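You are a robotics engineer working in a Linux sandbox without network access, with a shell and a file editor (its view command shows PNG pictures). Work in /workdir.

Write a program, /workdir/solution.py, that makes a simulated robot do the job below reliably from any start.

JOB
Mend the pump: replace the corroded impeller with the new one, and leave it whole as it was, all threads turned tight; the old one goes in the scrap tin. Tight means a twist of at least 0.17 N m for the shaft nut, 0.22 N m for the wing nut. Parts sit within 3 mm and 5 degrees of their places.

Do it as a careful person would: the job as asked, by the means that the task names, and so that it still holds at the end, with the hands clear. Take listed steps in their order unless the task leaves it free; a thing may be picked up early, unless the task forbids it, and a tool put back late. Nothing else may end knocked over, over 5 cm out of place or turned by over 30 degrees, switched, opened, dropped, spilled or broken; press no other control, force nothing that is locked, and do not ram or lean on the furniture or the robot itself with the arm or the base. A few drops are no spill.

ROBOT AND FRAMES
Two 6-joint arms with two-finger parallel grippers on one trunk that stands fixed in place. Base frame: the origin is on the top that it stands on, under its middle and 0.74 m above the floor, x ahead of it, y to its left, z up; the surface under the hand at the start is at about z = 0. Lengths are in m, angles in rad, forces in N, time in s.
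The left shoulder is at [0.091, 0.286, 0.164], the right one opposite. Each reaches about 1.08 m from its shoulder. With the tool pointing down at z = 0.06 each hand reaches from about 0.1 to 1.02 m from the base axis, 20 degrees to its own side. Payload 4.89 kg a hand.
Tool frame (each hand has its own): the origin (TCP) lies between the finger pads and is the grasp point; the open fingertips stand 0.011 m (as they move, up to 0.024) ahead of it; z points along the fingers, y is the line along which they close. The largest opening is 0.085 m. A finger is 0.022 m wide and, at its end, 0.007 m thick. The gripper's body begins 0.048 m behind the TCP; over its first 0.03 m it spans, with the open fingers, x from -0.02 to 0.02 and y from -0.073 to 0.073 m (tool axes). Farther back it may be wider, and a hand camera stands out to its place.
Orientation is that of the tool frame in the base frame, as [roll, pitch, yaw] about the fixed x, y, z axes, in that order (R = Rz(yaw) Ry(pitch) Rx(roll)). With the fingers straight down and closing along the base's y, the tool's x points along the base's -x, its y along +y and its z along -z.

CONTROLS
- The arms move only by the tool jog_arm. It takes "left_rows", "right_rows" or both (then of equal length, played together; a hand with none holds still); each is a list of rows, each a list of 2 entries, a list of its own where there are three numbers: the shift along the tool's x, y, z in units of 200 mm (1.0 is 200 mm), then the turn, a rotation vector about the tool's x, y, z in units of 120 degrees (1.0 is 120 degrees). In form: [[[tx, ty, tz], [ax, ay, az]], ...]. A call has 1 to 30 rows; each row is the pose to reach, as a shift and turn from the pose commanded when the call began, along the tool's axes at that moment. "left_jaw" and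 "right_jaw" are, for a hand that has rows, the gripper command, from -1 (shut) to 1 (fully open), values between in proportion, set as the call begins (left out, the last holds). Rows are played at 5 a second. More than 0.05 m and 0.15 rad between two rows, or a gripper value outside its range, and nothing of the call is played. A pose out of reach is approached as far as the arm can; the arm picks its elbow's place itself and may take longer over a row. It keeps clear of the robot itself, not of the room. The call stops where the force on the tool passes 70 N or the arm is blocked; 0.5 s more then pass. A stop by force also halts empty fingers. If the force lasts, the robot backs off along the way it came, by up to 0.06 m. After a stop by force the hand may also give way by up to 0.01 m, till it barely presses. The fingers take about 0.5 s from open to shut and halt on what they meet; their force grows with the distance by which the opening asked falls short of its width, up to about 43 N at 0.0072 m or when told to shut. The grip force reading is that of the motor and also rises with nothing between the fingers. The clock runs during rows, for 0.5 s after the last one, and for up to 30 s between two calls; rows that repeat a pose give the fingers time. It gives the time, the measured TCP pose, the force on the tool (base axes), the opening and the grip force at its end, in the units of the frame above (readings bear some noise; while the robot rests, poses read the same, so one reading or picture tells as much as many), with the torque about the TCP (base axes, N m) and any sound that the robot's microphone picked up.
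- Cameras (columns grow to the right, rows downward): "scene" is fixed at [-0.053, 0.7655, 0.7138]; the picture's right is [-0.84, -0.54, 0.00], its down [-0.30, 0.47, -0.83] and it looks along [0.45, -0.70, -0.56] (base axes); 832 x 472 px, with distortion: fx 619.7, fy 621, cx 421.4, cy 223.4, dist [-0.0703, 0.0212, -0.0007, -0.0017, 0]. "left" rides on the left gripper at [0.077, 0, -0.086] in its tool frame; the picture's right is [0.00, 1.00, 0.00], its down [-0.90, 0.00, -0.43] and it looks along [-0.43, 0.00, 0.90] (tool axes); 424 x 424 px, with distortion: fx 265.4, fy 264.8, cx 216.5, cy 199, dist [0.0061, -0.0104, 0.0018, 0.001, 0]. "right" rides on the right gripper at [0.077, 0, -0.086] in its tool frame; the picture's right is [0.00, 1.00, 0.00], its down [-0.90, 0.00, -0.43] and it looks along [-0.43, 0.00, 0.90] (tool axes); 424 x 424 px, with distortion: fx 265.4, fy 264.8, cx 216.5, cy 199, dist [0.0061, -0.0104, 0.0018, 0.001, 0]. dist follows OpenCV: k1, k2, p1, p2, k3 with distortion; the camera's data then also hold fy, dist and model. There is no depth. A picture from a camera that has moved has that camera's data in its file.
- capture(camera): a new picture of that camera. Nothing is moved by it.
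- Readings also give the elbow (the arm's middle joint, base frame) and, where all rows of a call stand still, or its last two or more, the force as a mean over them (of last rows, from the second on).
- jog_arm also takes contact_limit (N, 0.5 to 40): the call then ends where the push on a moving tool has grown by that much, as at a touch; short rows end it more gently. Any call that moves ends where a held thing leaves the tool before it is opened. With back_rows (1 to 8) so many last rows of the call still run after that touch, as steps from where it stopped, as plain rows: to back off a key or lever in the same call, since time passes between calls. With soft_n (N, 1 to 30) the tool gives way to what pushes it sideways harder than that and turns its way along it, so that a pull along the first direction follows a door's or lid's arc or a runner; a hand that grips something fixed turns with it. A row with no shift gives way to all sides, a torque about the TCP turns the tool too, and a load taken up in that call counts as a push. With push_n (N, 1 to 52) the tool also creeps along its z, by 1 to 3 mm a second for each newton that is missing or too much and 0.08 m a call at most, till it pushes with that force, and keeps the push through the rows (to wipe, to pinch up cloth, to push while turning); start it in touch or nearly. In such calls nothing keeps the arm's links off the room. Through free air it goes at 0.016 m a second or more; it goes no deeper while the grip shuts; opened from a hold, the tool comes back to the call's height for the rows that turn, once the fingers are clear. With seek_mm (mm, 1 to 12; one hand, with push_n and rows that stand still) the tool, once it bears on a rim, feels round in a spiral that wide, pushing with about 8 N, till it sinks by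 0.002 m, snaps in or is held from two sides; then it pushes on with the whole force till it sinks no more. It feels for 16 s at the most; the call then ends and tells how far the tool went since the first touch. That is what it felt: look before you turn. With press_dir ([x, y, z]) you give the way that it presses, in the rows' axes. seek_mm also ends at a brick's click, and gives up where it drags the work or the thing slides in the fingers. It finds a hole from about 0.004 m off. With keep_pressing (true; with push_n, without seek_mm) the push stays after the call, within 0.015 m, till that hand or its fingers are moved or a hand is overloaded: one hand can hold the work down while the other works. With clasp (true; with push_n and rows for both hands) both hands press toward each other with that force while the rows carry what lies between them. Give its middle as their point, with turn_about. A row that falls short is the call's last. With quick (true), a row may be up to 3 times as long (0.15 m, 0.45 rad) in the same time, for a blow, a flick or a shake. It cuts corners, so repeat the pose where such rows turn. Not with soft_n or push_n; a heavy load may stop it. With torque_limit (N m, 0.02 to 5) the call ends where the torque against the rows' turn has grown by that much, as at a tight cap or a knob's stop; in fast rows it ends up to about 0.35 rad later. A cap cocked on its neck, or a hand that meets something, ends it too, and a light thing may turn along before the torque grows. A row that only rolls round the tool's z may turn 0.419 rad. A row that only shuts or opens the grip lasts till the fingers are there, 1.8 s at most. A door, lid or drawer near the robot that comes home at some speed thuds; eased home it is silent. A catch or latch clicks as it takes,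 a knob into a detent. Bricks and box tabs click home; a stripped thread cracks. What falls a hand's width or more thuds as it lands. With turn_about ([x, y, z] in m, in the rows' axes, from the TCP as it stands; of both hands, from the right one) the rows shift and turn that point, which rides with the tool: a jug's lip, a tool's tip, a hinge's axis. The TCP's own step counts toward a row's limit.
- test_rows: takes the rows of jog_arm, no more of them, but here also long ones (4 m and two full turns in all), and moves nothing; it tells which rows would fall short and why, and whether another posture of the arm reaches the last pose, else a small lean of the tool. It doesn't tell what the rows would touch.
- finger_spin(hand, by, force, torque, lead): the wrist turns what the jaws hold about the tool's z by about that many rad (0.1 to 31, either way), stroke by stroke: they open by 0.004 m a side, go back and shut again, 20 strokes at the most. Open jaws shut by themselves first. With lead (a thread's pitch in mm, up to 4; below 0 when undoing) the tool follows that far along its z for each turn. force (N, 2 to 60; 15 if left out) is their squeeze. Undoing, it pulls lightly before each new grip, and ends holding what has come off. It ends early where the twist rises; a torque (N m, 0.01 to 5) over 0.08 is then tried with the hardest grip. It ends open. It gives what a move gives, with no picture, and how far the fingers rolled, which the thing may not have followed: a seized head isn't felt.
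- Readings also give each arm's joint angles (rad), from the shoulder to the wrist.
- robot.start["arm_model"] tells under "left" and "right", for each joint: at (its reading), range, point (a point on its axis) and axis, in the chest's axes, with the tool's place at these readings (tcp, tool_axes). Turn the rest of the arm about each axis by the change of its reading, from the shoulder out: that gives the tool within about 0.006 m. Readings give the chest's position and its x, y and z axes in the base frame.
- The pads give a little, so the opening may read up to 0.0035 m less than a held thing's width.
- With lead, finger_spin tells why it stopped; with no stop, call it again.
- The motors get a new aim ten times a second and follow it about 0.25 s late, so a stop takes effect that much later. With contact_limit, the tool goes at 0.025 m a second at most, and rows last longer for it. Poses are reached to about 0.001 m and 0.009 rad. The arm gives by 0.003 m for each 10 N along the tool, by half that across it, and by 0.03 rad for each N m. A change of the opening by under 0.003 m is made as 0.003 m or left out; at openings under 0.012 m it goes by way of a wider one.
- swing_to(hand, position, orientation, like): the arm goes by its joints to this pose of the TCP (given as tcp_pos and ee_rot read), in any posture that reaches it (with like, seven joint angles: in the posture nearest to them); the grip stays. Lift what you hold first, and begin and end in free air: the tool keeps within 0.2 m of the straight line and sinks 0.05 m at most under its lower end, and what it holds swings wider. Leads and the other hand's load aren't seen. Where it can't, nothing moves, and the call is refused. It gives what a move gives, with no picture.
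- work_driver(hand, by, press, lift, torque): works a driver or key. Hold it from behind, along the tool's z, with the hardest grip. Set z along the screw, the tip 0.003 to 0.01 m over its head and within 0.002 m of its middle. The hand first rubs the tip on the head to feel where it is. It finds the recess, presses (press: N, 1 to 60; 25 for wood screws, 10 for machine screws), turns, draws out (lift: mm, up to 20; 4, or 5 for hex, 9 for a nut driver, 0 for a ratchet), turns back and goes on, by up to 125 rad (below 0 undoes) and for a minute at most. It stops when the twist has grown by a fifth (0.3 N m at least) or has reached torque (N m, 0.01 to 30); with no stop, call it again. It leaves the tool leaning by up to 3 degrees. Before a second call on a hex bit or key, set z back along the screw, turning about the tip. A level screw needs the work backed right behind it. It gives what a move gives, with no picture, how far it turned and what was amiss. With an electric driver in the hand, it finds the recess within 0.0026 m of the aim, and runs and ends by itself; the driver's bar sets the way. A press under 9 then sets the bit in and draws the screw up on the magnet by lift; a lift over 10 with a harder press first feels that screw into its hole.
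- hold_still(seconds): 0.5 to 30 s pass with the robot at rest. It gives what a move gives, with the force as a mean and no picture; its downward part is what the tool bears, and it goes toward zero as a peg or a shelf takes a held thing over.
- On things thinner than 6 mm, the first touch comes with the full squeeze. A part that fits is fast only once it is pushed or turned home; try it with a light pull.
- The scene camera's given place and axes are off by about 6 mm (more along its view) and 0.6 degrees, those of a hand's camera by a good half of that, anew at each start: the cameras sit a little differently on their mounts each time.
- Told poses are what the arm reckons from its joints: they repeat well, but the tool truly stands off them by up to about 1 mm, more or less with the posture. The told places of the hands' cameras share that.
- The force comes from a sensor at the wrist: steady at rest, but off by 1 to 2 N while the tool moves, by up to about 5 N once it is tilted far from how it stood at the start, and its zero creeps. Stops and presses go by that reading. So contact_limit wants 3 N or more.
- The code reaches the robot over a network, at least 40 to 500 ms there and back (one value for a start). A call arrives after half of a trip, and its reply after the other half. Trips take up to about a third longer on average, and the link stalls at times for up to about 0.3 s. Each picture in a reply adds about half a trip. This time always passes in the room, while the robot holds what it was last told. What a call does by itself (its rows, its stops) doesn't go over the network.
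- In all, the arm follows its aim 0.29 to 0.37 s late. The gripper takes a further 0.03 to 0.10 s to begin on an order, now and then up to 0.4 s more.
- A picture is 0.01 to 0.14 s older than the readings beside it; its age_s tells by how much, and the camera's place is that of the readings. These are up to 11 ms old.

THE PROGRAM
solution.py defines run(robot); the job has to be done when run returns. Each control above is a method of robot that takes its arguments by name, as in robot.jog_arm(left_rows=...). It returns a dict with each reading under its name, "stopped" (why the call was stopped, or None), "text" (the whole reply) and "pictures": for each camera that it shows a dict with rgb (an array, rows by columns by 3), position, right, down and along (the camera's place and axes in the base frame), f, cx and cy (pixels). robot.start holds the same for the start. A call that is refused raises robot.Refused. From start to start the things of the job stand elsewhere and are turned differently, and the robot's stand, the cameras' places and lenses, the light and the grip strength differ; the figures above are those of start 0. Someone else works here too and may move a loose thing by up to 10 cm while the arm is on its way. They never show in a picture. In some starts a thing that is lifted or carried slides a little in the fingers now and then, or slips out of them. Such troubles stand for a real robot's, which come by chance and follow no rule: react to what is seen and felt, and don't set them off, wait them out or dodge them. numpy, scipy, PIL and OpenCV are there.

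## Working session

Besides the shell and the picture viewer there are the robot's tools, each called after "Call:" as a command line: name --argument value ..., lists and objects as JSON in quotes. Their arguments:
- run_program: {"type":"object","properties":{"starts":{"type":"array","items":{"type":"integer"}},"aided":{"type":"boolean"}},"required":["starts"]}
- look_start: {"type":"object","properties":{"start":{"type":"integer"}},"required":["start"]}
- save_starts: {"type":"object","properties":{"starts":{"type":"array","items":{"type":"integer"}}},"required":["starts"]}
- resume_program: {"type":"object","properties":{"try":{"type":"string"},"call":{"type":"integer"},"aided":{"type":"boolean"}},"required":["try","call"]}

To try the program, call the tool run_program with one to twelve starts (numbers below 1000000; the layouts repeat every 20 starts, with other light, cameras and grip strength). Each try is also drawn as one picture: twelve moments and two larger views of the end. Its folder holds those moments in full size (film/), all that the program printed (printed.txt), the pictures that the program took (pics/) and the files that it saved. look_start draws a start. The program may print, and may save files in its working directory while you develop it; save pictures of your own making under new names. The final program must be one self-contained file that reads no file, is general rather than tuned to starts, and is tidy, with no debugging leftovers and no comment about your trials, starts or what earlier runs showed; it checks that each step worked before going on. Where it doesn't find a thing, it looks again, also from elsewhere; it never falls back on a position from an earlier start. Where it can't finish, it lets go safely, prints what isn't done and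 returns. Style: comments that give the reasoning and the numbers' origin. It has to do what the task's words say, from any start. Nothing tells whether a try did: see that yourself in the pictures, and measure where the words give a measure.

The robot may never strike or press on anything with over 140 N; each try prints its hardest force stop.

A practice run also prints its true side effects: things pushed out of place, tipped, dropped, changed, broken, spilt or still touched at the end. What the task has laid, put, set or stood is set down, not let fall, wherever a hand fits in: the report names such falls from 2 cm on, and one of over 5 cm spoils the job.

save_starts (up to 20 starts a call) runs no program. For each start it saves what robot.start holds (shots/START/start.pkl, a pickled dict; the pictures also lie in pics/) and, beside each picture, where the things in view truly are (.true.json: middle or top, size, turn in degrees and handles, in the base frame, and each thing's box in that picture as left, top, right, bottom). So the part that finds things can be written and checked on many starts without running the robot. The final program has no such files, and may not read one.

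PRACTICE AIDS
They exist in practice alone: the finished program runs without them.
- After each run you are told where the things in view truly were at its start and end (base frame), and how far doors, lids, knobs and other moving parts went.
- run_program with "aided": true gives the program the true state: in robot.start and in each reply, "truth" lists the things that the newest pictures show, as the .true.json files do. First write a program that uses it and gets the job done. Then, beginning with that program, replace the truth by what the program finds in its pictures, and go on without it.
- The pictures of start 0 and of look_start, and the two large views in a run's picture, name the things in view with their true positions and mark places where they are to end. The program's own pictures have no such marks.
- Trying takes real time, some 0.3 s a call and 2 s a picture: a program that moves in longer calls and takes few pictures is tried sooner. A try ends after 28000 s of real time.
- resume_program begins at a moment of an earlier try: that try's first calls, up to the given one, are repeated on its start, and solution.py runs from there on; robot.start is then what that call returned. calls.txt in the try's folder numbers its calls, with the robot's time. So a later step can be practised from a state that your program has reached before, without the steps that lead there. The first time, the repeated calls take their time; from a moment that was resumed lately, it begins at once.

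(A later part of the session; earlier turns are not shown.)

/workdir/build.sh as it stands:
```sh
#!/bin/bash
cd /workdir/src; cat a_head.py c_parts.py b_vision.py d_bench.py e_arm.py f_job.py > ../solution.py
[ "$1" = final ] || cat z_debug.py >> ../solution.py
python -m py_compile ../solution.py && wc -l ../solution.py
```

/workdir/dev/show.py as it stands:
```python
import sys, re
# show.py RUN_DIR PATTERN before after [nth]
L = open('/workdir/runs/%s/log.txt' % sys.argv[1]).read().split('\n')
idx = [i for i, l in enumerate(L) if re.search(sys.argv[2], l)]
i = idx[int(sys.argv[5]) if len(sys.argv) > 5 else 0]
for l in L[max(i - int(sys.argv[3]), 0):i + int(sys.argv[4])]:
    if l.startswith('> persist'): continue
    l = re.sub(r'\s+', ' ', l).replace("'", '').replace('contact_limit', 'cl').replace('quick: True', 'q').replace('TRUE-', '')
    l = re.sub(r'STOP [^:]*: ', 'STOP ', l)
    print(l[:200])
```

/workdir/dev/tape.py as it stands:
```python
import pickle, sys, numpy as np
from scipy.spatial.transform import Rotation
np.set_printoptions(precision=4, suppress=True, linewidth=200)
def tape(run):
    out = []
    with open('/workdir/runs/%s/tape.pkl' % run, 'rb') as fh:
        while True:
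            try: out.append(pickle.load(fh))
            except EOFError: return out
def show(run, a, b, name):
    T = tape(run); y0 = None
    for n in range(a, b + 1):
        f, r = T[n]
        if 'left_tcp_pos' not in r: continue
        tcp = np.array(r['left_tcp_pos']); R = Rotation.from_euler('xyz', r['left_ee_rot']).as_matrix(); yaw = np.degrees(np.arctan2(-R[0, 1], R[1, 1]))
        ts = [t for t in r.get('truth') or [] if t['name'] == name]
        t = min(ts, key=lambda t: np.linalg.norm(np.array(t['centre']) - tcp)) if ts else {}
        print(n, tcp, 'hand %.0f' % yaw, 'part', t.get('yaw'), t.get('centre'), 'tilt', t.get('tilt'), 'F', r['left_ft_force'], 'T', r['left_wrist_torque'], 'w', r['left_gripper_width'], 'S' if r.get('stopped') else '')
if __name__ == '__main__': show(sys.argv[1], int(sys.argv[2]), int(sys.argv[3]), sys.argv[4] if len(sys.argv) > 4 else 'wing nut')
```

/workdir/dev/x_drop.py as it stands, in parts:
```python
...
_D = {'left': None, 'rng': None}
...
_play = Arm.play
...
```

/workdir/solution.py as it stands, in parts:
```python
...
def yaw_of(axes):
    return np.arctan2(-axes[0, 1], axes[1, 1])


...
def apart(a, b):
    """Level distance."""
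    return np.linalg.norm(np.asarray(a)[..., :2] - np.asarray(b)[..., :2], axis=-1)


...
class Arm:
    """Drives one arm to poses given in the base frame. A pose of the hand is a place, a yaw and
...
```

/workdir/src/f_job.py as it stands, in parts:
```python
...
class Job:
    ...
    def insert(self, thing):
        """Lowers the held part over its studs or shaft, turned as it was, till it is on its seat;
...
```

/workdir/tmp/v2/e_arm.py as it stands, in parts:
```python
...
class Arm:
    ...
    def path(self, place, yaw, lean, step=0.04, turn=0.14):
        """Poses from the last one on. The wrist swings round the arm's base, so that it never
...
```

```bash
cd /workdir; python dev/show.py 018_start87 'pose is out of reach' 10 8 | cut -c1-260; grep -n 'TEXT' runs/018_start87/log.txt | tail -2 | cut -c1-500; echo ....; python dev/show.py 018_start84 'pose is out of reach' 8 3; grep -n 'TEXT' runs/018_start84/log.txt | tail -1 | cut -c1-500; echo ....;  python dev/show.py 018_start91 'passed its limit at 80 N \(' 16 3 0; echo ...; python dev/show.py 018_start87 'met something' 10 2 0; python dev/show.py 018_start87 'met something' 10 2 1
```

```text
#491 t=1072.8 l r3 {jaw: 0.05} [ 0.3116 -0.32 0.1735] y-0.577 F [-0.2 0.4 0.2] Tz 0.0 w 0.0449 g 0.1 IN-HAND [ 2.4 0.2 173.5] tilt 0 yaw -1
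#492 t=1073.9 l r1 {} [ 0.3116 -0.3204 0.2036] y-0.577 F [-0.4 -0.2 -0.4] Tz -0.01 w 0.0449 g 0.1 IN-HAND [ 2.5 0.5 203.6] tilt 0 yaw -1
#493 t=1075.4 l r2 {jaw: -1.0} [ 0.3117 -0.3205 0.2036] y-0.577 F [-0.3 -0.2 -0.4] Tz -0.01 w 0.0 g 34.3 IN-HAND [ 2.6 0.5 203.6] tilt 0 yaw -1
!! Setback: the held thing left the tool (staged)
> recover <shaft nut [ 0.3127 -0.3203 0.05 ] 1.776>
#494 t=1077.0 l r3 {jaw: -0.09} [ 0.3115 -0.3204 0.2036] y-0.576 F [-0.2 -0.2 -0.3] Tz -0.02 w 0.0389 g 0.0 
#495 t=1079.0 l r5 {} [ 0.3113 -0.3201 0.2534] y-0.576 F [-0.3 0. -0.4] Tz -0.01 w 0.0389 g 0.1 
> find <shaft nut [ 0.312 -0.3207 0.1773] 1.776>
> look_round [ 0.312 -0.3207 0. ]
#496 t=1080.7 l r5 {} [ 0.312 -0.3196 0.3917] y-0.583 F [-0.2 0.1 -0.6] Tz -0.01 w 0.0389 g 0.1 TEXT [left hand out of reach, approached as far as the arm can: row 4 (row 4: joint 3 at its end (1 is a
!! Setback: a pose is out of reach
> recover <shaft nut [ 0.312 -0.3207 0. ] 1.776>
#497 t=1082.5 l r3 {jaw: 0.24} [ 0.3121 -0.3183 0.3915] y-0.583 F [-0.2 -0.1 0.1] Tz 0.0 w 0.0528 g 0.1 
#498 t=1083.6 l r5 {} [ 0.312 -0.3183 0.3914] y-0.583 F [-0.4 -0.3 -0.2] Tz -0.01 w 0.0528 g 0.0 TEXT [left hand out of reach, approached as far as the arm can: row 1 (row 1: joint 3 at its end (1 is 
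!! Setback: a pose is out of reach
> recover <shaft nut [ 0.312 -0.3207 0. ] 1.776>
#499 t=1085.2 l r3 {jaw: 0.57} [ 0.3118 -0.3181 0.391 ] y-0.583 F [-0.3 -0.1 -0.1] Tz 0.0 w 0.0667 g 0.1 
#500 t=1086.3 l r5 {} [ 0.3112 -0.3165 0.3958] y-0.583 F [-0.3 0.3 -0.1] Tz 0.0 w 0.0667 g 0.1 TEXT [left hand out of reach, approached as far as the arm can: row 1 (row 1: joint 3 at its end (1 is at
798:#506 t=1094.5 l r5 {} [ 0.3097 -0.3124  0.4027] y-0.584 F [-0.4 -0.1 -0.2] Tz -0.02 w 0.0848 g 0.0  TEXT ['left hand out of reach, approached as far as the arm can: row 1 (row 1: joint 3 at its end (1 is at the shoulder); short by 0.013 m and 0.0 rad)'] 
802:#508 t=1097.3 l r5 {} [ 0.3094 -0.3111  0.4023] y-0.583 F [-0.7  0.   0.2] Tz -0.01 w 0.0848 g 0.0  TEXT ['left hand out of reach, approached as far as the arm can: row 1 (row 1: joint 3 at its end (1 is at the shoulder); short by 0.013 m and 0.0 rad)'] 
....
#112 t=227.8 capture m-c [-0.3 -0. 0.3]
#113 t=230.7 l r7 {q, jaw: 1.0} [0.22 0.0797 0.4603] y-1.569 F [ 0.9 -0.5 0. ] Tz 0.01 w 0.085 g 0.0 
#114 t=230.7 capture m-c [-0. -0.3 0.3]
#115 t=234.5 l r12 {q, jaw: 1.0} [0.2201 0.0796 0.46 ] y1.576 F [ 1.1 -0.1 -0.1] Tz 0.01 w 0.085 g 0.1 
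#116 t=234.5 capture m-c [ 0.1 -0.4 0. ]
LOCATE 0.23 [ 0.1147 -0.3834 0.0089] 3.06 [0. 0.]
> look_round [ 0.1147 -0.3834 0.0089]
#117 t=243.3 l r12 {q} [ 0.2386 -0.2742 0.4604] y0.580 F [1.1 0.5 0.4] Tz -0.01 w 0.085 g 0.0 TEXT [left hand out of reach, approached as far as the arm can: row 10 (row 10: the arm would meet the oth
!! Setback: a pose is out of reach
> recover <wing nut 1 [0.2896 0.2293 0. ] 1.549>
#118 t=244.9 l r3 {jaw: 1.0} [ 0.2389 -0.2741 0.4601] y0.582 F [-0.2 0.4 0.5] Tz 0.01 w 0.085 g 0.0 
188:#129 t=259.7 l r5 {} [ 0.239 -0.274  0.465] y0.582 F [-0.1  0.2 -0.3] Tz 0.0 w 0.085 g 0.1  TEXT ['left hand out of reach, approached as far as the arm can: row 1 (row 1: the arm would meet the other arm; short by 0.013 m and 0.0 rad)'] 
....
LOCATE 0.56 [0.2026 0.2648 0.1701] 1.61 [-0. 0.]
FOUND <wing nut 2 [0.2026 0.2648 0.1701] 1.609> [-0. 0.] fitted True err [-0.4 0.8 -0.9] tilt 0
> take_off <wing nut 2 [0.2026 0.2648 0.1701] 1.609>
> unscrew <wing nut 2 [0.2026 0.2648 0.1701] 1.609>
> hover_at_pump <wing nut 2 [0.2026 0.2648 0.1701] 1.609> -1.7144
#143 t=352.4 l r4 {q, jaw: -0.25} [0.2026 0.2641 0.2995] y-1.716 F [ 1.3 -1.2 0.8] Tz -0.03 w 0.0324 g 0.1 NUT z 0.171 yaw 92
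#144 t=354.0 l r3 {} [0.2025 0.265 0.2459] y-1.716 F [ 0.5 -1.1 0.6] Tz -0.01 w 0.0324 g 0.0 NUT z 0.171 yaw 92
#145 t=354.0 capture m-c [-0.1 0.2 0.3]
SEE wing nut 2 True pic 145 agree 0.58 [0.2027 0.2643 0.1701] 1.603 moved [ 0. -0.5] err [-0.3 0.3 -0.9] dyaw -0.1 tilt 0
> grasp <wing nut 2 [0.2031 0.2649 0.1701] 1.603> -1.5383
#146 t=356.3 l r3 {} [0.2031 0.2654 0.2457] y-1.540 F [ 0.6 -0.8 0.2] Tz 0.0 w 0.0324 g 0.0 NUT z 0.171 yaw 92
#147 t=359.5 l r11 {cl: 6} [0.2033 0.2654 0.196 ] y-1.541 F [ 0.7 -0.6 0.5] Tz 0.0 w 0.0324 g 0.0 NUT z 0.171 yaw 92
#148 t=361.5 l r3 {jaw: -1.0} [0.2028 0.2653 0.1961] y-1.541 F [-2.4 -0.6 1.3] Tz -0.03 w 0.018 g 33.6 NUT z 0.171 yaw 92
#149 t=361.5 capture m-c [-0.3 0.4 0.5]
SEE wing nut 2 True pic 149 agree 0.60 [0.2029 0.2641 0.1701] 1.616 moved [-0.2 -0.8] err [-0.1 0.1 -0.9] dyaw 0.6 tilt 0
#150 t=365.1 l r10 {q, jaw: -1.0} [0.1855 0.2564 0.1963] y0.327 F [-2.9 -4.7 0.4] Tz -0.03 w 0.0 g 24.2 STOP the force on the tool passed its limit a NUT z 0.170 yaw 90
!! Setback: stopped in row 8 (left hand): the force on the tool passed its limit at 80 N (the readings are from after the stop); the commanded pose is now the measured one
> recover <wing nut 2 [0.2031 0.2649 0.1707] 1.427>
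#151 t=366.8 l r3 {jaw: -0.25} [0.1848 0.256 0.196 ] y0.324 F [ 0.5 -0.8 0.4] Tz -0.02 w 0.0319 g 0.1 NUT z 0.171 yaw 90
...
> put_on <new impeller [0.325 0.0194 0. ] -0.704>
> pick_up <new impeller [0.325 0.0194 0. ] -0.704>
#399 t=885.7 l r14 {q, jaw: -0.06} [0.3243 0.0168 0.2202] y1.395 F [0.2 0.8 0.1] Tz 0.0 w 0.0399 g 0.0 
#400 t=887.5 l r4 {} [0.3238 0.0165 0.1305] y1.393 F [-0.4 0.3 0.9] Tz 0.0 w 0.0396 g 0.2 
#401 t=890.5 l r10 {cl: 8} [0.3244 0.0163 0.0912] y1.393 F [-0.6 0.5 0.5] Tz -0.01 w 0.0396 g 0.0 
#402 t=890.5 capture m-c [-0.1 -0.3 0.5]
SEE new impeller True pic 402 agree 0.79 [0.3253 0.0198 0. ] -0.706 moved [0.3 0.4] err [-0.7 0.8 0. ] dyaw 0.6 tilt 0
> grasp <new impeller [0.3253 0.0198 0. ] -0.706> 1.3889 0.2000
#403 t=892.4 l r2 {} [0.3248 0.0169 0.0903] y1.393 F [-0.3 0.7 0.2] Tz -0.01 w 0.0396 g 0.1 
#404 t=895.2 l r11 {cl: 6} [0.3253 0.0161 0.0542] y1.393 F [ 0.9 -0.7 0.3] Tz -0.03 w 0.0399 g 0.1 STOP the force on the tool changed by as muc 
!! Setback: the hand met something on its way
> recover <new impeller [0.3253 0.0198 0. ] -0.706>
> put_on <new impeller [0.3251 0.0194 0. ] -0.706>
> pick_up <new impeller [0.3251 0.0194 0. ] -0.706>
#415 t=921.2 l r16 {q, jaw: -0.06} [0.3263 0.0164 0.22 ] y1.915 F [-0.1 0.7 0. ] Tz 0.0 w 0.0399 g 0.2 
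#416 t=923.0 l r4 {} [0.3264 0.0175 0.131 ] y1.913 F [0.1 0.6 0.6] Tz 0.02 w 0.0399 g 0.2 
#417 t=925.9 l r10 {cl: 8} [0.3258 0.0167 0.0907] y1.913 F [0.1 0.6 0.4] Tz 0.02 w 0.0399 g 0.1 
#418 t=925.9 capture m-c [-0.2 -0.1 -0. ]
SEE new impeller True pic 418 agree 0.74 [0.3251 0.0199 0. ] -0.734 moved [0.1 0.4] err [-0.9 0.9 0. ] dyaw -1.0 tilt 0
> grasp <new impeller [0.3251 0.0199 0. ] -0.734> 1.8842 0.2000
#419 t=927.8 l r2 {} [0.3261 0.0177 0.0905] y1.887 F [-0.3 0.4 0.8] Tz -0.01 w 0.0399 g 0.1 
#420 t=930.8 l r11 {cl: 6} [0.3259 0.0174 0.0529] y1.887 F [0.3 0.7 0. ] Tz 0.0 w 0.0399 g 0.0 STOP the force on the tool changed by as muc 
!! Setback: the hand met something on its way
> recover <new impeller [0.3251 0.0199 0. ] -0.734>
```

```bash
cd /workdir; python dev/show.py 018_start82 'left the tool; the' 8 2 0; echo ....; python dev/show.py 018_start89 'left the tool; the' 7 1 0;  echo ....; python dev/show.py 018_start80 'left the tool; the' 5 1 0; echo ....; python dev/show.py 018_start93 'did not close' 10 1 0;  echo ....; python dev/show.py 018_start89 'did not close' 22 1 0
```

```text
= pulled_free False
#255 t=607.4 l r14 {q, jaw: -0.11} [0.3399 0.0994 0.1888] y-2.788 F [-0.3 -0.2 0.6] Tz 0.0 w 0.0376 g 0.1 NUT z 0.162 yaw -86
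#256 t=611.2 l r14 {q, jaw: -1.0} [0.3398 0.0999 0.1895] y1.716 F [ 0. -0.7 -9.4] Tz -0.05 w 0.0243 g 37.5 NUT z 0.163 yaw 172
= pulled_free False
#257 t=616.0 l r14 {q, jaw: -0.11} [0.3398 0.0998 0.1894] y-2.789 F [-0.7 -0.2 0.7] Tz -0.01 w 0.0384 g 0.1 NUT z 0.163 yaw 172
#258 t=619.8 l r14 {q, jaw: -1.0} [0.3399 0.0999 0.1929] y1.713 F [-0.4 0.1 0. ] Tz -0.02 w 0.0247 g 37.6 NUT z 0.166 yaw 69
= pulled_free True
#259 t=621.9 l r6 {cl: 5} [0.3397 0.1 0.202 ] y1.711 F [-0.6 -0.2 -0.6] Tz -0.02 w 0.0247 g 38.3 IN-HAND [-0. -0.1 27. ] tilt 1 yaw -29
#260 t=623.5 l r5 {} [0.3393 0.1001 0.2333] y1.711 F [-0.5 -0.1 0.4] Tz -0.03 w 0.0 g 27.0 STOP the held thing left the tool; the comman IN-HAND [ -2.2 29.9 101.1] tilt 148 yaw -2
!! Setback: stopped in row 5 (left hand): the held thing left the tool; the commanded pose is now the measured one
....
#329 t=721.3 l r2 {} [0.5025 0.1378 0.0889] y-2.781 F [-0.6 0.5 -0.1] Tz 0.01 w 0.0399 g 0.1 
#330 t=724.5 l r12 {cl: 6} [0.5021 0.1376 0.0389] y-2.779 F [-0.1 0.4 0.1] Tz 0.01 w 0.0399 g 0.0 
#331 t=726.1 l r3 {jaw: -1.0} [0.5021 0.1376 0.039 ] y-2.772 F [0.3 0.5 0.5] Tz 0.01 w 0.0257 g 40.4 
#332 t=726.1 capture m-c [-0.1 0.1 -0. ]
SEE new impeller True pic 332 agree 0.78 [0.502 0.1377 0. ] 0.121 moved [-0.1 0.1] err [-1. -0.3 0. ] dyaw 0.9 tilt 0
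#333 t=728.4 l r5 {} [0.502 0.1383 0.0889] y-2.771 F [-0.9 -0.1 -2.6] Tz -0.01 w 0.0257 g 40.2 IN-HAND [ 1.3 -0.1 38.9] tilt 0 yaw 75
> insert <new impeller [0.502 0.1377 0. ] 0.121>
#334 t=730.4 l r6 {} [0.5015 0.1374 0.2511] y-2.772 F [ 0. 0.3 -0.6] Tz -0.02 w 0.0 g 32.2 STOP the held thing left the tool; the comman TEXT [heard: thud] IN-HAND [ 0.4 7.6 252.1] tilt 2 yaw 71
....
#582 t=1149.9 capture m-c [0.4 0.4 0.6]
SEE wing nut 1 True pic 582 agree 0.67 [0.4882 0.3967 0. ] 0.831 moved [-0.2 -0.3] err [-0.8 -0.3 0. ] dyaw -0.4 tilt 0
#583 t=1152.0 l r5 {} [0.4885 0.3972 0.0753] y-2.304 F [-0.4 -0.4 -0.4] Tz -0.03 w 0.018 g 35.2 IN-HAND [-0.4 -0.3 26.3] tilt 0 yaw -0
> insert <wing nut 1 [0.4882 0.3967 0. ] 0.831>
#584 t=1153.7 l r5 {} [0.4879 0.3969 0.2257] y-2.304 F [-0.3 -0.1 -0.1] Tz -0.02 w 0.018 g 34.6 IN-HAND [ 0.2 -0. 25.7] tilt 0 yaw -0
#585 t=1156.3 l r26 {} [0.4609 0.292 0.2261] y-0.990 F [-0.3 -0.2 0.2] Tz 0.01 w 0.0 g 28.3 STOP the held thing left the tool; the comma TEXT [heard: thud] IN-HAND [ 9. 13.5 226.2] tilt 0 yaw -22
....
> put_on <new impeller [ 0.3361 -0.0023 0. ] 0.327>
> pick_up <new impeller [ 0.3361 -0.0023 0. ] 0.327>
#357 t=764.0 l r14 {q, jaw: -0.06} [ 0.3363 -0.0018 0.1998] y1.374 F [ 0.1 -0.3 0.1] Tz -0.01 w 0.0407 g 0.1 
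#358 t=765.6 l r4 {} [ 0.3359 -0.0023 0.0888] y1.372 F [-0.1 -0.4 -0.2] Tz 0.01 w 0.0407 g 0.0 
#359 t=765.6 capture m-c [-0.2 0. -0.2]
SEE new impeller True pic 359 agree 0.82 [ 0.3363 -0.0026 0. ] 0.324 moved [ 0.2 -0.2] err [ 0.3 -0.6 0. ] dyaw -0.4 tilt 0
> grasp <new impeller [ 0.3363 -0.0026 0. ] 0.324> 1.3713 0.0000
#360 t=767.0 l r2 {} [ 0.336 -0.0024 0.089 ] y1.372 F [ 0.2 -0.3 0. ] Tz 0.01 w 0.0407 g 0.1 
#361 t=770.0 l r11 {cl: 6} [ 0.3363 -0.0025 0.0392] y1.372 F [-0.1 -0.3 0.2] Tz 0.02 w 0.0407 g 0.0 
#362 t=771.6 l r3 {jaw: -1.0} [ 0.3363 -0.0024 0.0391] y1.372 F [0.3 0. 0.2] Tz 0.02 w 0.0 g 28.1 
!! Setback: the fingers did not close on the new impeller
....
#682 t=1453.3 l r2 {} [0.3695 0.0798 0.3004] y1.058 F [ 0.3 0.6 -0.2] Tz 0.02 w 0.032 g 0.1 
#683 t=1454.7 l r2 {q, jaw: 1.0} [0.3697 0.0798 0.3005] y1.058 F [0.2 1.1 0.1] Tz 0.0 w 0.0851 g 0.0 
#684 t=1454.7 capture m-c [-0.3 -0.2 0.5]
#685 t=1457.3 l r7 {q, jaw: 1.0} [0.3697 0.0795 0.3004] y-0.541 F [-0.8 0.1 0.2] Tz -0.02 w 0.0851 g 0.1 
#686 t=1457.3 capture m-c [-0.3 -0.5 0.4]
#687 t=1460.1 l r7 {q, jaw: 1.0} [0.3708 0.0797 0.3001] y-2.138 F [0. 1.2 0. ] Tz 0.03 w 0.0851 g 0.0 
#688 t=1460.1 capture m-c [ 0.8 -0.3 0.1]
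LOCATE 0.44 [0.3062 0.2122 0.1698] -1.40 [-0. 0.]
FOUND <wing nut 3 [0.3062 0.2122 0.1698] -1.403> [-0. 0.] fitted False err [ 3.2 -1.8 6.8] tilt 0
> put_on <wing nut 3 [0.3062 0.2122 0.1698] -1.403>
> pick_up <wing nut 3 [0.3062 0.2122 0.1698] -1.403>
#689 t=1464.0 l r5 {q, jaw: -0.25} [0.3066 0.2094 0.2996] y-1.406 F [-0.1 0.8 -0.1] Tz -0.02 w 0.0323 g 0.1 
#690 t=1465.5 l r3 {} [0.3068 0.2091 0.2472] y-1.406 F [-0.4 1.2 0.3] Tz -0.02 w 0.0323 g 0.1 
#691 t=1465.5 capture m-c [ 0.1 -0.2 0.2]
SEE wing nut 3 True pic 691 agree 0.65 [0.3022 0.2157 0.1698] -1.418 moved [-4. 3.5] err [-0.8 1.7 6.8] dyaw 0.8 tilt 0
#692 t=1467.1 l r2 {q, jaw: -0.25} [0.3029 0.2124 0.2467] y-1.415 F [-0.2 0.6 0.3] Tz -0.02 w 0.0323 g 0.3 
#693 t=1467.1 capture m-c [ 0.3 -0.4 -0.3]
SEE wing nut 3 True pic 693 agree 0.61 [0.3022 0.2155 0.1698] -1.423 moved [ 0.1 -0.1] err [-0.8 1.5 6.8] dyaw 0.5 tilt 0
> grasp <wing nut 3 [0.3022 0.2155 0.1698] -1.423> -1.4232 -0.2000
#694 t=1468.7 l r2 {} [0.3029 0.2123 0.2466] y-1.423 F [-0.5 0.4 0.2] Tz -0.03 w 0.0323 g 0.0 
#695 t=1471.7 l r11 {cl: 6} [0.3029 0.2128 0.1966] y-1.423 F [-0.5 1.4 0.8] Tz -0.02 w 0.0323 g 0.1 
#696 t=1473.5 l r3 {jaw: -1.0} [0.3027 0.2121 0.1986] y-1.425 F [-1.9 0.7 6. ] Tz -0.03 w 0.004 g 37.7 
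!! Setback: the fingers did not close on the wing nut 3
```

```bash
cd /workdir; python dev/show.py 018_start91 '> unscrew <wing nut 2' 0 16 0 | cut -c1-180; echo ...;  python dev/show.py 018_start91 '> unscrew <wing nut 2' 0 26 7 | cut -c1-180; python - <<'E'
import sys; sys.path.insert(0,'dev')
from tape import *
T=tape('018_start91')
for n in (148,150,151,168,186):
    r=T[n][1]; print(n, r['left_joint angles'], r['left_elbow'], r['left_ee_rot'], r['left_wrist_torque'])
print(T[150][1]['text'][:900])
E
```

```text
> unscrew <wing nut 2 [0.2031 0.2649 0.163 ] -0.001>
> hover_at_pump <wing nut 2 [0.2031 0.2649 0.163 ] -0.001> -1.7144
#96 t=224.1 l r6 {} [0.476 0.3998 0.2385] y-0.007 F [ 1.2 -0.7 -0.3] Tz -0.01 w 0.0316 g 0.0 NUT z 0.163 yaw -90
#97 t=227.6 l r12 {q, jaw: -0.25} [0.2033 0.2643 0.2384] y-1.713 F [ 1.3 -0.7 0.2] Tz -0.02 w 0.0316 g 0.1 NUT z 0.163 yaw -90
#98 t=227.6 capture m-c [ 0.2 -0.6 -0.1]
SEE wing nut 2 True pic 98 agree 0.63 [0.2027 0.2644 0.163 ] -1.580 moved [-0.4 -0.5] err [-0.3 0.4 0. ] dyaw -0.5 tilt 0
> grasp <wing nut 2 [0.2031 0.2649 0.163 ] -1.580> -1.5800
#99 t=229.7 l r2 {} [0.2035 0.2642 0.2384] y-1.581 F [ 1. -0.1 0.4] Tz -0.02 w 0.0316 g 0.1 NUT z 0.163 yaw -90
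#100 t=232.9 l r11 {cl: 6} [0.2033 0.2647 0.1881] y-1.582 F [ 0.8 -0.4 0.5] Tz 0.0 w 0.0316 g 0.1 NUT z 0.163 yaw -90
#101 t=234.7 l r3 {jaw: -1.0} [0.2028 0.2647 0.1881] y-1.582 F [-1.2 -0.7 1. ] Tz -0.03 w 0.018 g 34.0 NUT z 0.163 yaw -90
#102 t=234.7 capture m-c [-0.3 -0.2 -0.4]
SEE wing nut 2 True pic 102 agree 0.59 [0.203 0.2647 0.163 ] -1.573 moved [-0.1 -0.2] err [-0. 0.7 0. ] dyaw -0.1 tilt 0
#103 t=238.4 l r10 {q, jaw: -1.0} [0.2028 0.2638 0.1885] y1.433 F [-2.6 -2.6 0.2] Tz -0.04 w 0.018 g 34.0 NUT z 0.164 yaw 83
#104 t=241.8 l r11 {q, jaw: 0.08} [0.2035 0.2641 0.1889] y-1.712 F [ 0.4 -0.3 0.2] Tz -0.02 w 0.046 g 0.2 NUT z 0.164 yaw 83
#105 t=245.0 l r11 {q, jaw: -1.0} [0.2028 0.2639 0.1897] y1.432 F [-2.6 -3.4 1.3] Tz -0.05 w 0.018 g 34.0 NUT z 0.164 yaw -98
#106 t=248.4 l r11 {q, jaw: 0.08} [0.2037 0.2646 0.1893] y-1.714 F [ 0.4 -0.8 0.2] Tz -0.01 w 0.046 g 0.2 NUT z 0.164 yaw -98
...
> unscrew <wing nut 2 [0.2027 0.2647 0.17 ] 1.560>
> hover_at_pump <wing nut 2 [0.2027 0.2647 0.17 ] 1.560> -1.7144
#251 t=543.6 l r4 {q, jaw: -0.25} [0.2024 0.2643 0.2992] y-1.712 F [ 0.8 -1.1 0.5] Tz 0.0 w 0.0316 g 0.1 NUT z 0.170 yaw 89
#252 t=545.3 l r3 {} [0.2022 0.2648 0.2451] y-1.714 F [ 1.1 -0.7 0.8] Tz -0.02 w 0.0316 g 0.1 NUT z 0.170 yaw 89
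#253 t=545.3 capture m-c [-0.5 0.1 -0.4]
SEE wing nut 2 True pic 253 agree 0.58 [0.2025 0.2642 0.17 ] 1.557 moved [-0.3 -0.4] err [-0.5 0.2 0. ] dyaw 0.2 tilt 0
> grasp <wing nut 2 [0.2031 0.2649 0.17 ] 1.557> -1.5844
#254 t=547.4 l r2 {} [0.2031 0.2655 0.2453] y-1.589 F [ 0.5 -0.5 0.6] Tz -0.02 w 0.0316 g 0.1 NUT z 0.170 yaw 89
#255 t=550.6 l r11 {cl: 6} [0.2031 0.2649 0.1958] y-1.590 F [ 0.4 -0.9 0.5] Tz 0.0 w 0.0316 g 0.1 NUT z 0.170 yaw 89
#256 t=552.4 l r3 {jaw: -1.0} [0.2028 0.2649 0.1959] y-1.582 F [-1.7 -0.3 0.7] Tz -0.02 w 0.018 g 33.5 NUT z 0.170 yaw 90
#257 t=552.4 capture m-c [-0.3 -0. 0.4]
SEE wing nut 2 True pic 257 agree 0.64 [0.2029 0.2642 0.17 ] 1.561 moved [-0.1 -0.7] err [-0.1 0.2 0. ] dyaw -0.6 tilt 0
#258 t=556.4 l r11 {q, jaw: -1.0} [0.2028 0.2643 0.1993] y1.430 F [ 0.3 -1.7 0.1] Tz -0.01 w 0.018 g 33.7 NUT z 0.174 yaw -98
= pulled_free True
#259 t=558.6 l r6 {cl: 5} [0.2027 0.2648 0.2086] y1.426 F [ 0.1 -0.5 -0.2] Tz -0.02 w 0.018 g 34.0 IN-HAND [-0.1 -0.2 25.6] tilt 1 yaw -180
#260 t=560.6 l r5 {} [0.2032 0.265 0.2387] y1.426 F [ 0.2 -0.8 -0.2] Tz -0.02 w 0.018 g 33.6 IN-HAND [ 0.1 0.2 25.7] tilt 1 yaw -180
> lay_down
#261 t=562.2 l r3 {} [0.2026 0.265 0.2782] y1.426 F [ 0.3 -0.5 -0.3] Tz -0.02 w 0.018 g 33.7 IN-HAND [ 0. -0.4 25.2] tilt 1 yaw -180
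#262 t=566.9 l r18 {} [0.5697 0.4305 0.2788] y-0.925 F [ 0. -1.4 0.4] Tz -0.02 w 0.018 g 33.7 IN-HAND [-2.7 -0.6 25.8] tilt 1 yaw 180
#263 t=569.3 l r7 {} [0.5698 0.4305 0.0759] y-0.925 F [ 0.5 -0.9 0.6] Tz -0.01 w 0.018 g 34.2 IN-HAND [-2.6 -0.6 25.9] tilt 1 yaw 180
> set_down [0.57 0.43 0.0255] 0.0000
#264 t=572.1 l r9 {cl: 4} [0.5702 0.4304 0.0383] y-0.925 F [ 0.6 -0.6 0.8] Tz -0.01 w 0.018 g 33.2 IN-HAND [-2.3 -0.9 25.3] tilt 1 yaw 180
#265 t=575.2 l r15 {cl: 3} [0.5701 0.4304 0.0256] y-0.925 F [ 0.4 -0.8 1.6] Tz 0.0 w 0.018 g 33.9 STOP the force on the tool changed by as muc IN-HAND [-2.4 -0.8 25.6] tilt 0 yaw 1
> let_go
#266 t=576.8 l r3 {jaw: -0.25} [0.5701 0.4303 0.0256] y-0.925 F [ 0.7 -0.7 1.2] Tz -0.01 w 0.0319 g 0.0 
#267 t=578.9 l r5 {} [0.5701 0.4303 0.0761] y-0.926 F [ 0.3 -0.8 -0.2] Tz -0.03 w 0.0319 g 0.1 
148 [0.131, -0.885, 0.0, 2.442, 1.552, 1.567, -1.41] [-0.2669, 0.456, 0.433] [-3.136, 0.002, 1.601] [0.11, 0.13, -0.03]
150 [0.175, -0.899, 0.0, 2.438, 1.51, 1.548, 0.499] [-0.2691, 0.4708, 0.4281] [-3.136, -0.037, -2.815] [0.11, 0.21, -0.03]
151 [0.187, -0.901, 0.0, 2.44, 1.515, 1.553, 0.508] [-0.269, 0.4748, 0.428] [-3.138, -0.03, -2.818] [0.13, 0.08, -0.02]
168 [0.182, -0.897, 0.0, 2.438, 1.513, 1.552, 0.604] [-0.2679, 0.4731, 0.429] [-3.141, -0.033, -2.718] [0.15, 0.17, -0.02]
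186 [0.182, -0.897, 0.0, 2.44, 1.513, 1.553, 0.56] [-0.2681, 0.4729, 0.429] [3.14, -0.033, -2.763] [0.14, 0.25, -0.03]
t: 365.1
left_tcp_pos: [0.1855, 0.2564, 0.1963]
left_ee_rot: [-3.136, -0.037, -2.815]
left_ft_force: [-2.9, -4.7, 0.4]
left_wrist_torque: [0.11, 0.21, -0.03]
left_gripper_width: 0.0
left_grip_force: 24.2
left_joint angles: [0.175, -0.899, 0.0, 2.438, 1.51, 1.548, 0.499]
left_elbow: [-0.2691, 0.4708, 0.4281]
right_tcp_pos: [-0.1807, -0.7637, 0.5018]
right_ee_rot: [-3.141, 0.003, 0.639]
right_ft_force: [0.2, -0.9, -0.5]
right_wrist_torque: [0.11, 0.05, -0.03]
right_gripper_width: 0.0852
right_grip_force: 0.0
right_joint angles: [-2.506, -0.145, 0.0, 1.299, 1.157, 1.571, -0.003]
right_elbow: [0.114, -0.3888, 0.5852]
left joints allow a turn about the tool's z of: [3.491, -2.443]
chest position: [0.0, 0.0002, 0.1641]
chest axes: [[1.0, 0.0, 0.0], [0.0, 1.0, 0.0], [0.0, 0.0, 1.0]]
stops so far: 1, the hardest at 80 N
stopped in row 8 (left hand): the force on the tool passed its limit at 80 N
```

```bash
cd /workdir; ./build.sh; cat dev/x_drop.py >> solution.py; cat >> solution.py <<'E'
_REPLAY = ('018_start91', 149)
_stroke = Arm.stroke
class Done(Exception): pass
def stroke(self, place, yaw, opening, turn=0.43, **o):
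    if _S['n'] < 149: return _stroke(self, place, yaw, opening, turn, **o)
    poses = self.path(place, yaw, 0.0, 0.04, turn)
    rows = self.rows([(self.aim, self.yaw, self.lean)] * 2 + poses + poses[-1:])
    print(np.round([r[0] + r[1] for r in rows['left_rows']], 4))
    print(self.robot.r.test_rows(**rows)['text'][:600])
    _D['left'] = None
    for p in poses:
        s = _play(self, [p, p], 0.0, quick=True); print(s, self.tcp, round(yaw_of(self.axes), 3), self.force, self.twist, self.opening, [(t['centre'], t['yaw'], t['tilt']) for t in _S['all'] if t['name'] == 'wing nut' and apart(t['centre'], self.tcp) < 0.03])
        if s: break
    raise Done
Arm.stroke = stroke
E
```

```text
1431 ../solution.py
```

Call:
resume_program --try "018_start91" --call 149 --aided true

```text
start 91: the program ran to its end; ended at 380 s after 8 calls; force stops 0; side effects: turbine wing2 is still touched; picture: runs/019_start91/film.png
truly, at the start (base frame, m): new impeller middle [0.019, 0.112, 0.013], turned -23.0 degrees; diffuser plate middle [0.24, 0.2, 0.162], turned -90.0 degrees; pump cover middle [0.254, 0.2, 0.181], turned -90.0 degrees; shaft nut middle [0.24, 0.2, 0.165], turned -90.0 degrees; wing nut middle [0.314, 0.2, 0.174], turned -90.0 degrees; wing nut middle [0.203, 0.264, 0.174], turned -90.0 degrees; wing nut middle [0.203, 0.136, 0.174], turned -90.0 degrees; scrap tin top [0.226, -0.023, 0.004], turned 179.0 degrees; leaflet middle [0.474, 0.076, 0.133], turned -93.0 degrees; scrap tin middle [0.226, -0.023, 0.015], turned 179.0 degrees
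truly, at the end (base frame, m): new impeller middle [0.019, 0.112, 0.013], turned -23.0 degrees; pump cover middle [0.254, 0.2, 0.181], turned -90.0 degrees; wing nut middle [0.481, 0.399, 0.011], turned 0.0 degrees; wing nut middle [0.203, 0.265, 0.185], turned -167.0 degrees; wing nut middle [0.203, 0.136, 0.174], turned -90.0 degrees; scrap tin top [0.226, -0.023, 0.004], turned 179.0 degrees; leaflet middle [0.475, 0.076, 0.133], turned -93.0 degrees; scrap tin middle [0.226, -0.023, 0.015], turned 179.0 degrees
[[ 0.      0.      0.      0.      0.      0.    ]
 [ 0.      0.      0.      0.      0.      0.    ]
 [-0.      0.     -0.0026  0.      0.     -0.2023]
 [-0.      0.     -0.0051  0.      0.     -0.4045]
 [-0.      0.     -0.0077  0.      0.     -0.6068]
 [-0.      0.     -0.0103 -0.     -0.     -0.8091]
 [-0.      0.     -0.0128 -0.     -0.     -1.0114]
 [-0.      0.     -0.0154 -0.     -0.     -1.2136]
 [-0.      0.     -0.0179 -0.     -0.     -1.4159]
 [-0.      0.     -0.0179 -0.     -0.     -1.4159]]
every row is in reach
None [0.2025 0.2652 0.1961] -1.117 [-5.2 -1.   1.9] -0.27 0.0175 [([0.203, 0.264, 0.182], 94.0, 0)]
None [0.2029 0.2652 0.196 ] -0.747 [-2.   1.5  0.4] -1.84 0.0244 [([0.203, 0.264, 0.182], 95.0, 0)]
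None [0.2033 0.2645 0.1974] -0.269 [-1.7 -2.5  0.8] -0.02 0.0348 [([0.203, 0.264, 0.183], 96.0, 0)]
None [0.203  0.2647 0.1975] 0.156 [ 0.5 -1.4  0.2] -0.03 0.0348 [([0.203, 0.265, 0.183], 120.0, 0)]
None [0.2031 0.2648 0.1986] 0.58 [ 0.2 -0.7 -0.3] -0.02 0.0348 [([0.203, 0.265, 0.184], 145.0, 0)]
None [0.2031 0.2648 0.1983] 1.004 [ 0.7 -0.6 -0.1] -0.02 0.0348 [([0.203, 0.264, 0.184], 169.0, 1)]
None [0.2032 0.2649 0.1993] 1.428 [ 0.6 -0.7  0.1] -0.03 0.0348 [([0.203, 0.265, 0.185], -167.0, 1)]
File "solution.py", line 1411, in g
    try: r = f(self, *a, **k)
             ~^^^^^^^^^^^^^^^
  File "solution.py", line 1210, in take_off
    self.take(thing)
    ~~~~~~~~~^^^^^^^
  File "solution.py", line 1204, in take
    self.unscrew(thing)
    ~~~~~~~~~~~~^^^^^^^
  File "solution.py", line 1411, in g
    try: r = f(self, *a, **k)
             ~^^^^^^^^^^^^^^^
  File "solution.py", line 1082, in unscrew
    arm.stroke(place + near_end * PULL * UP, high, 0.0)
    ~~~~~~~~~~^^^^^^^^^^^^^^^^^^^^^^^^^^^^^^^^^^^^^^^^^
  File "solution.py", line 1471, in stroke
    raise Done
<run_path>.Done

t 380.2 calls 156
```

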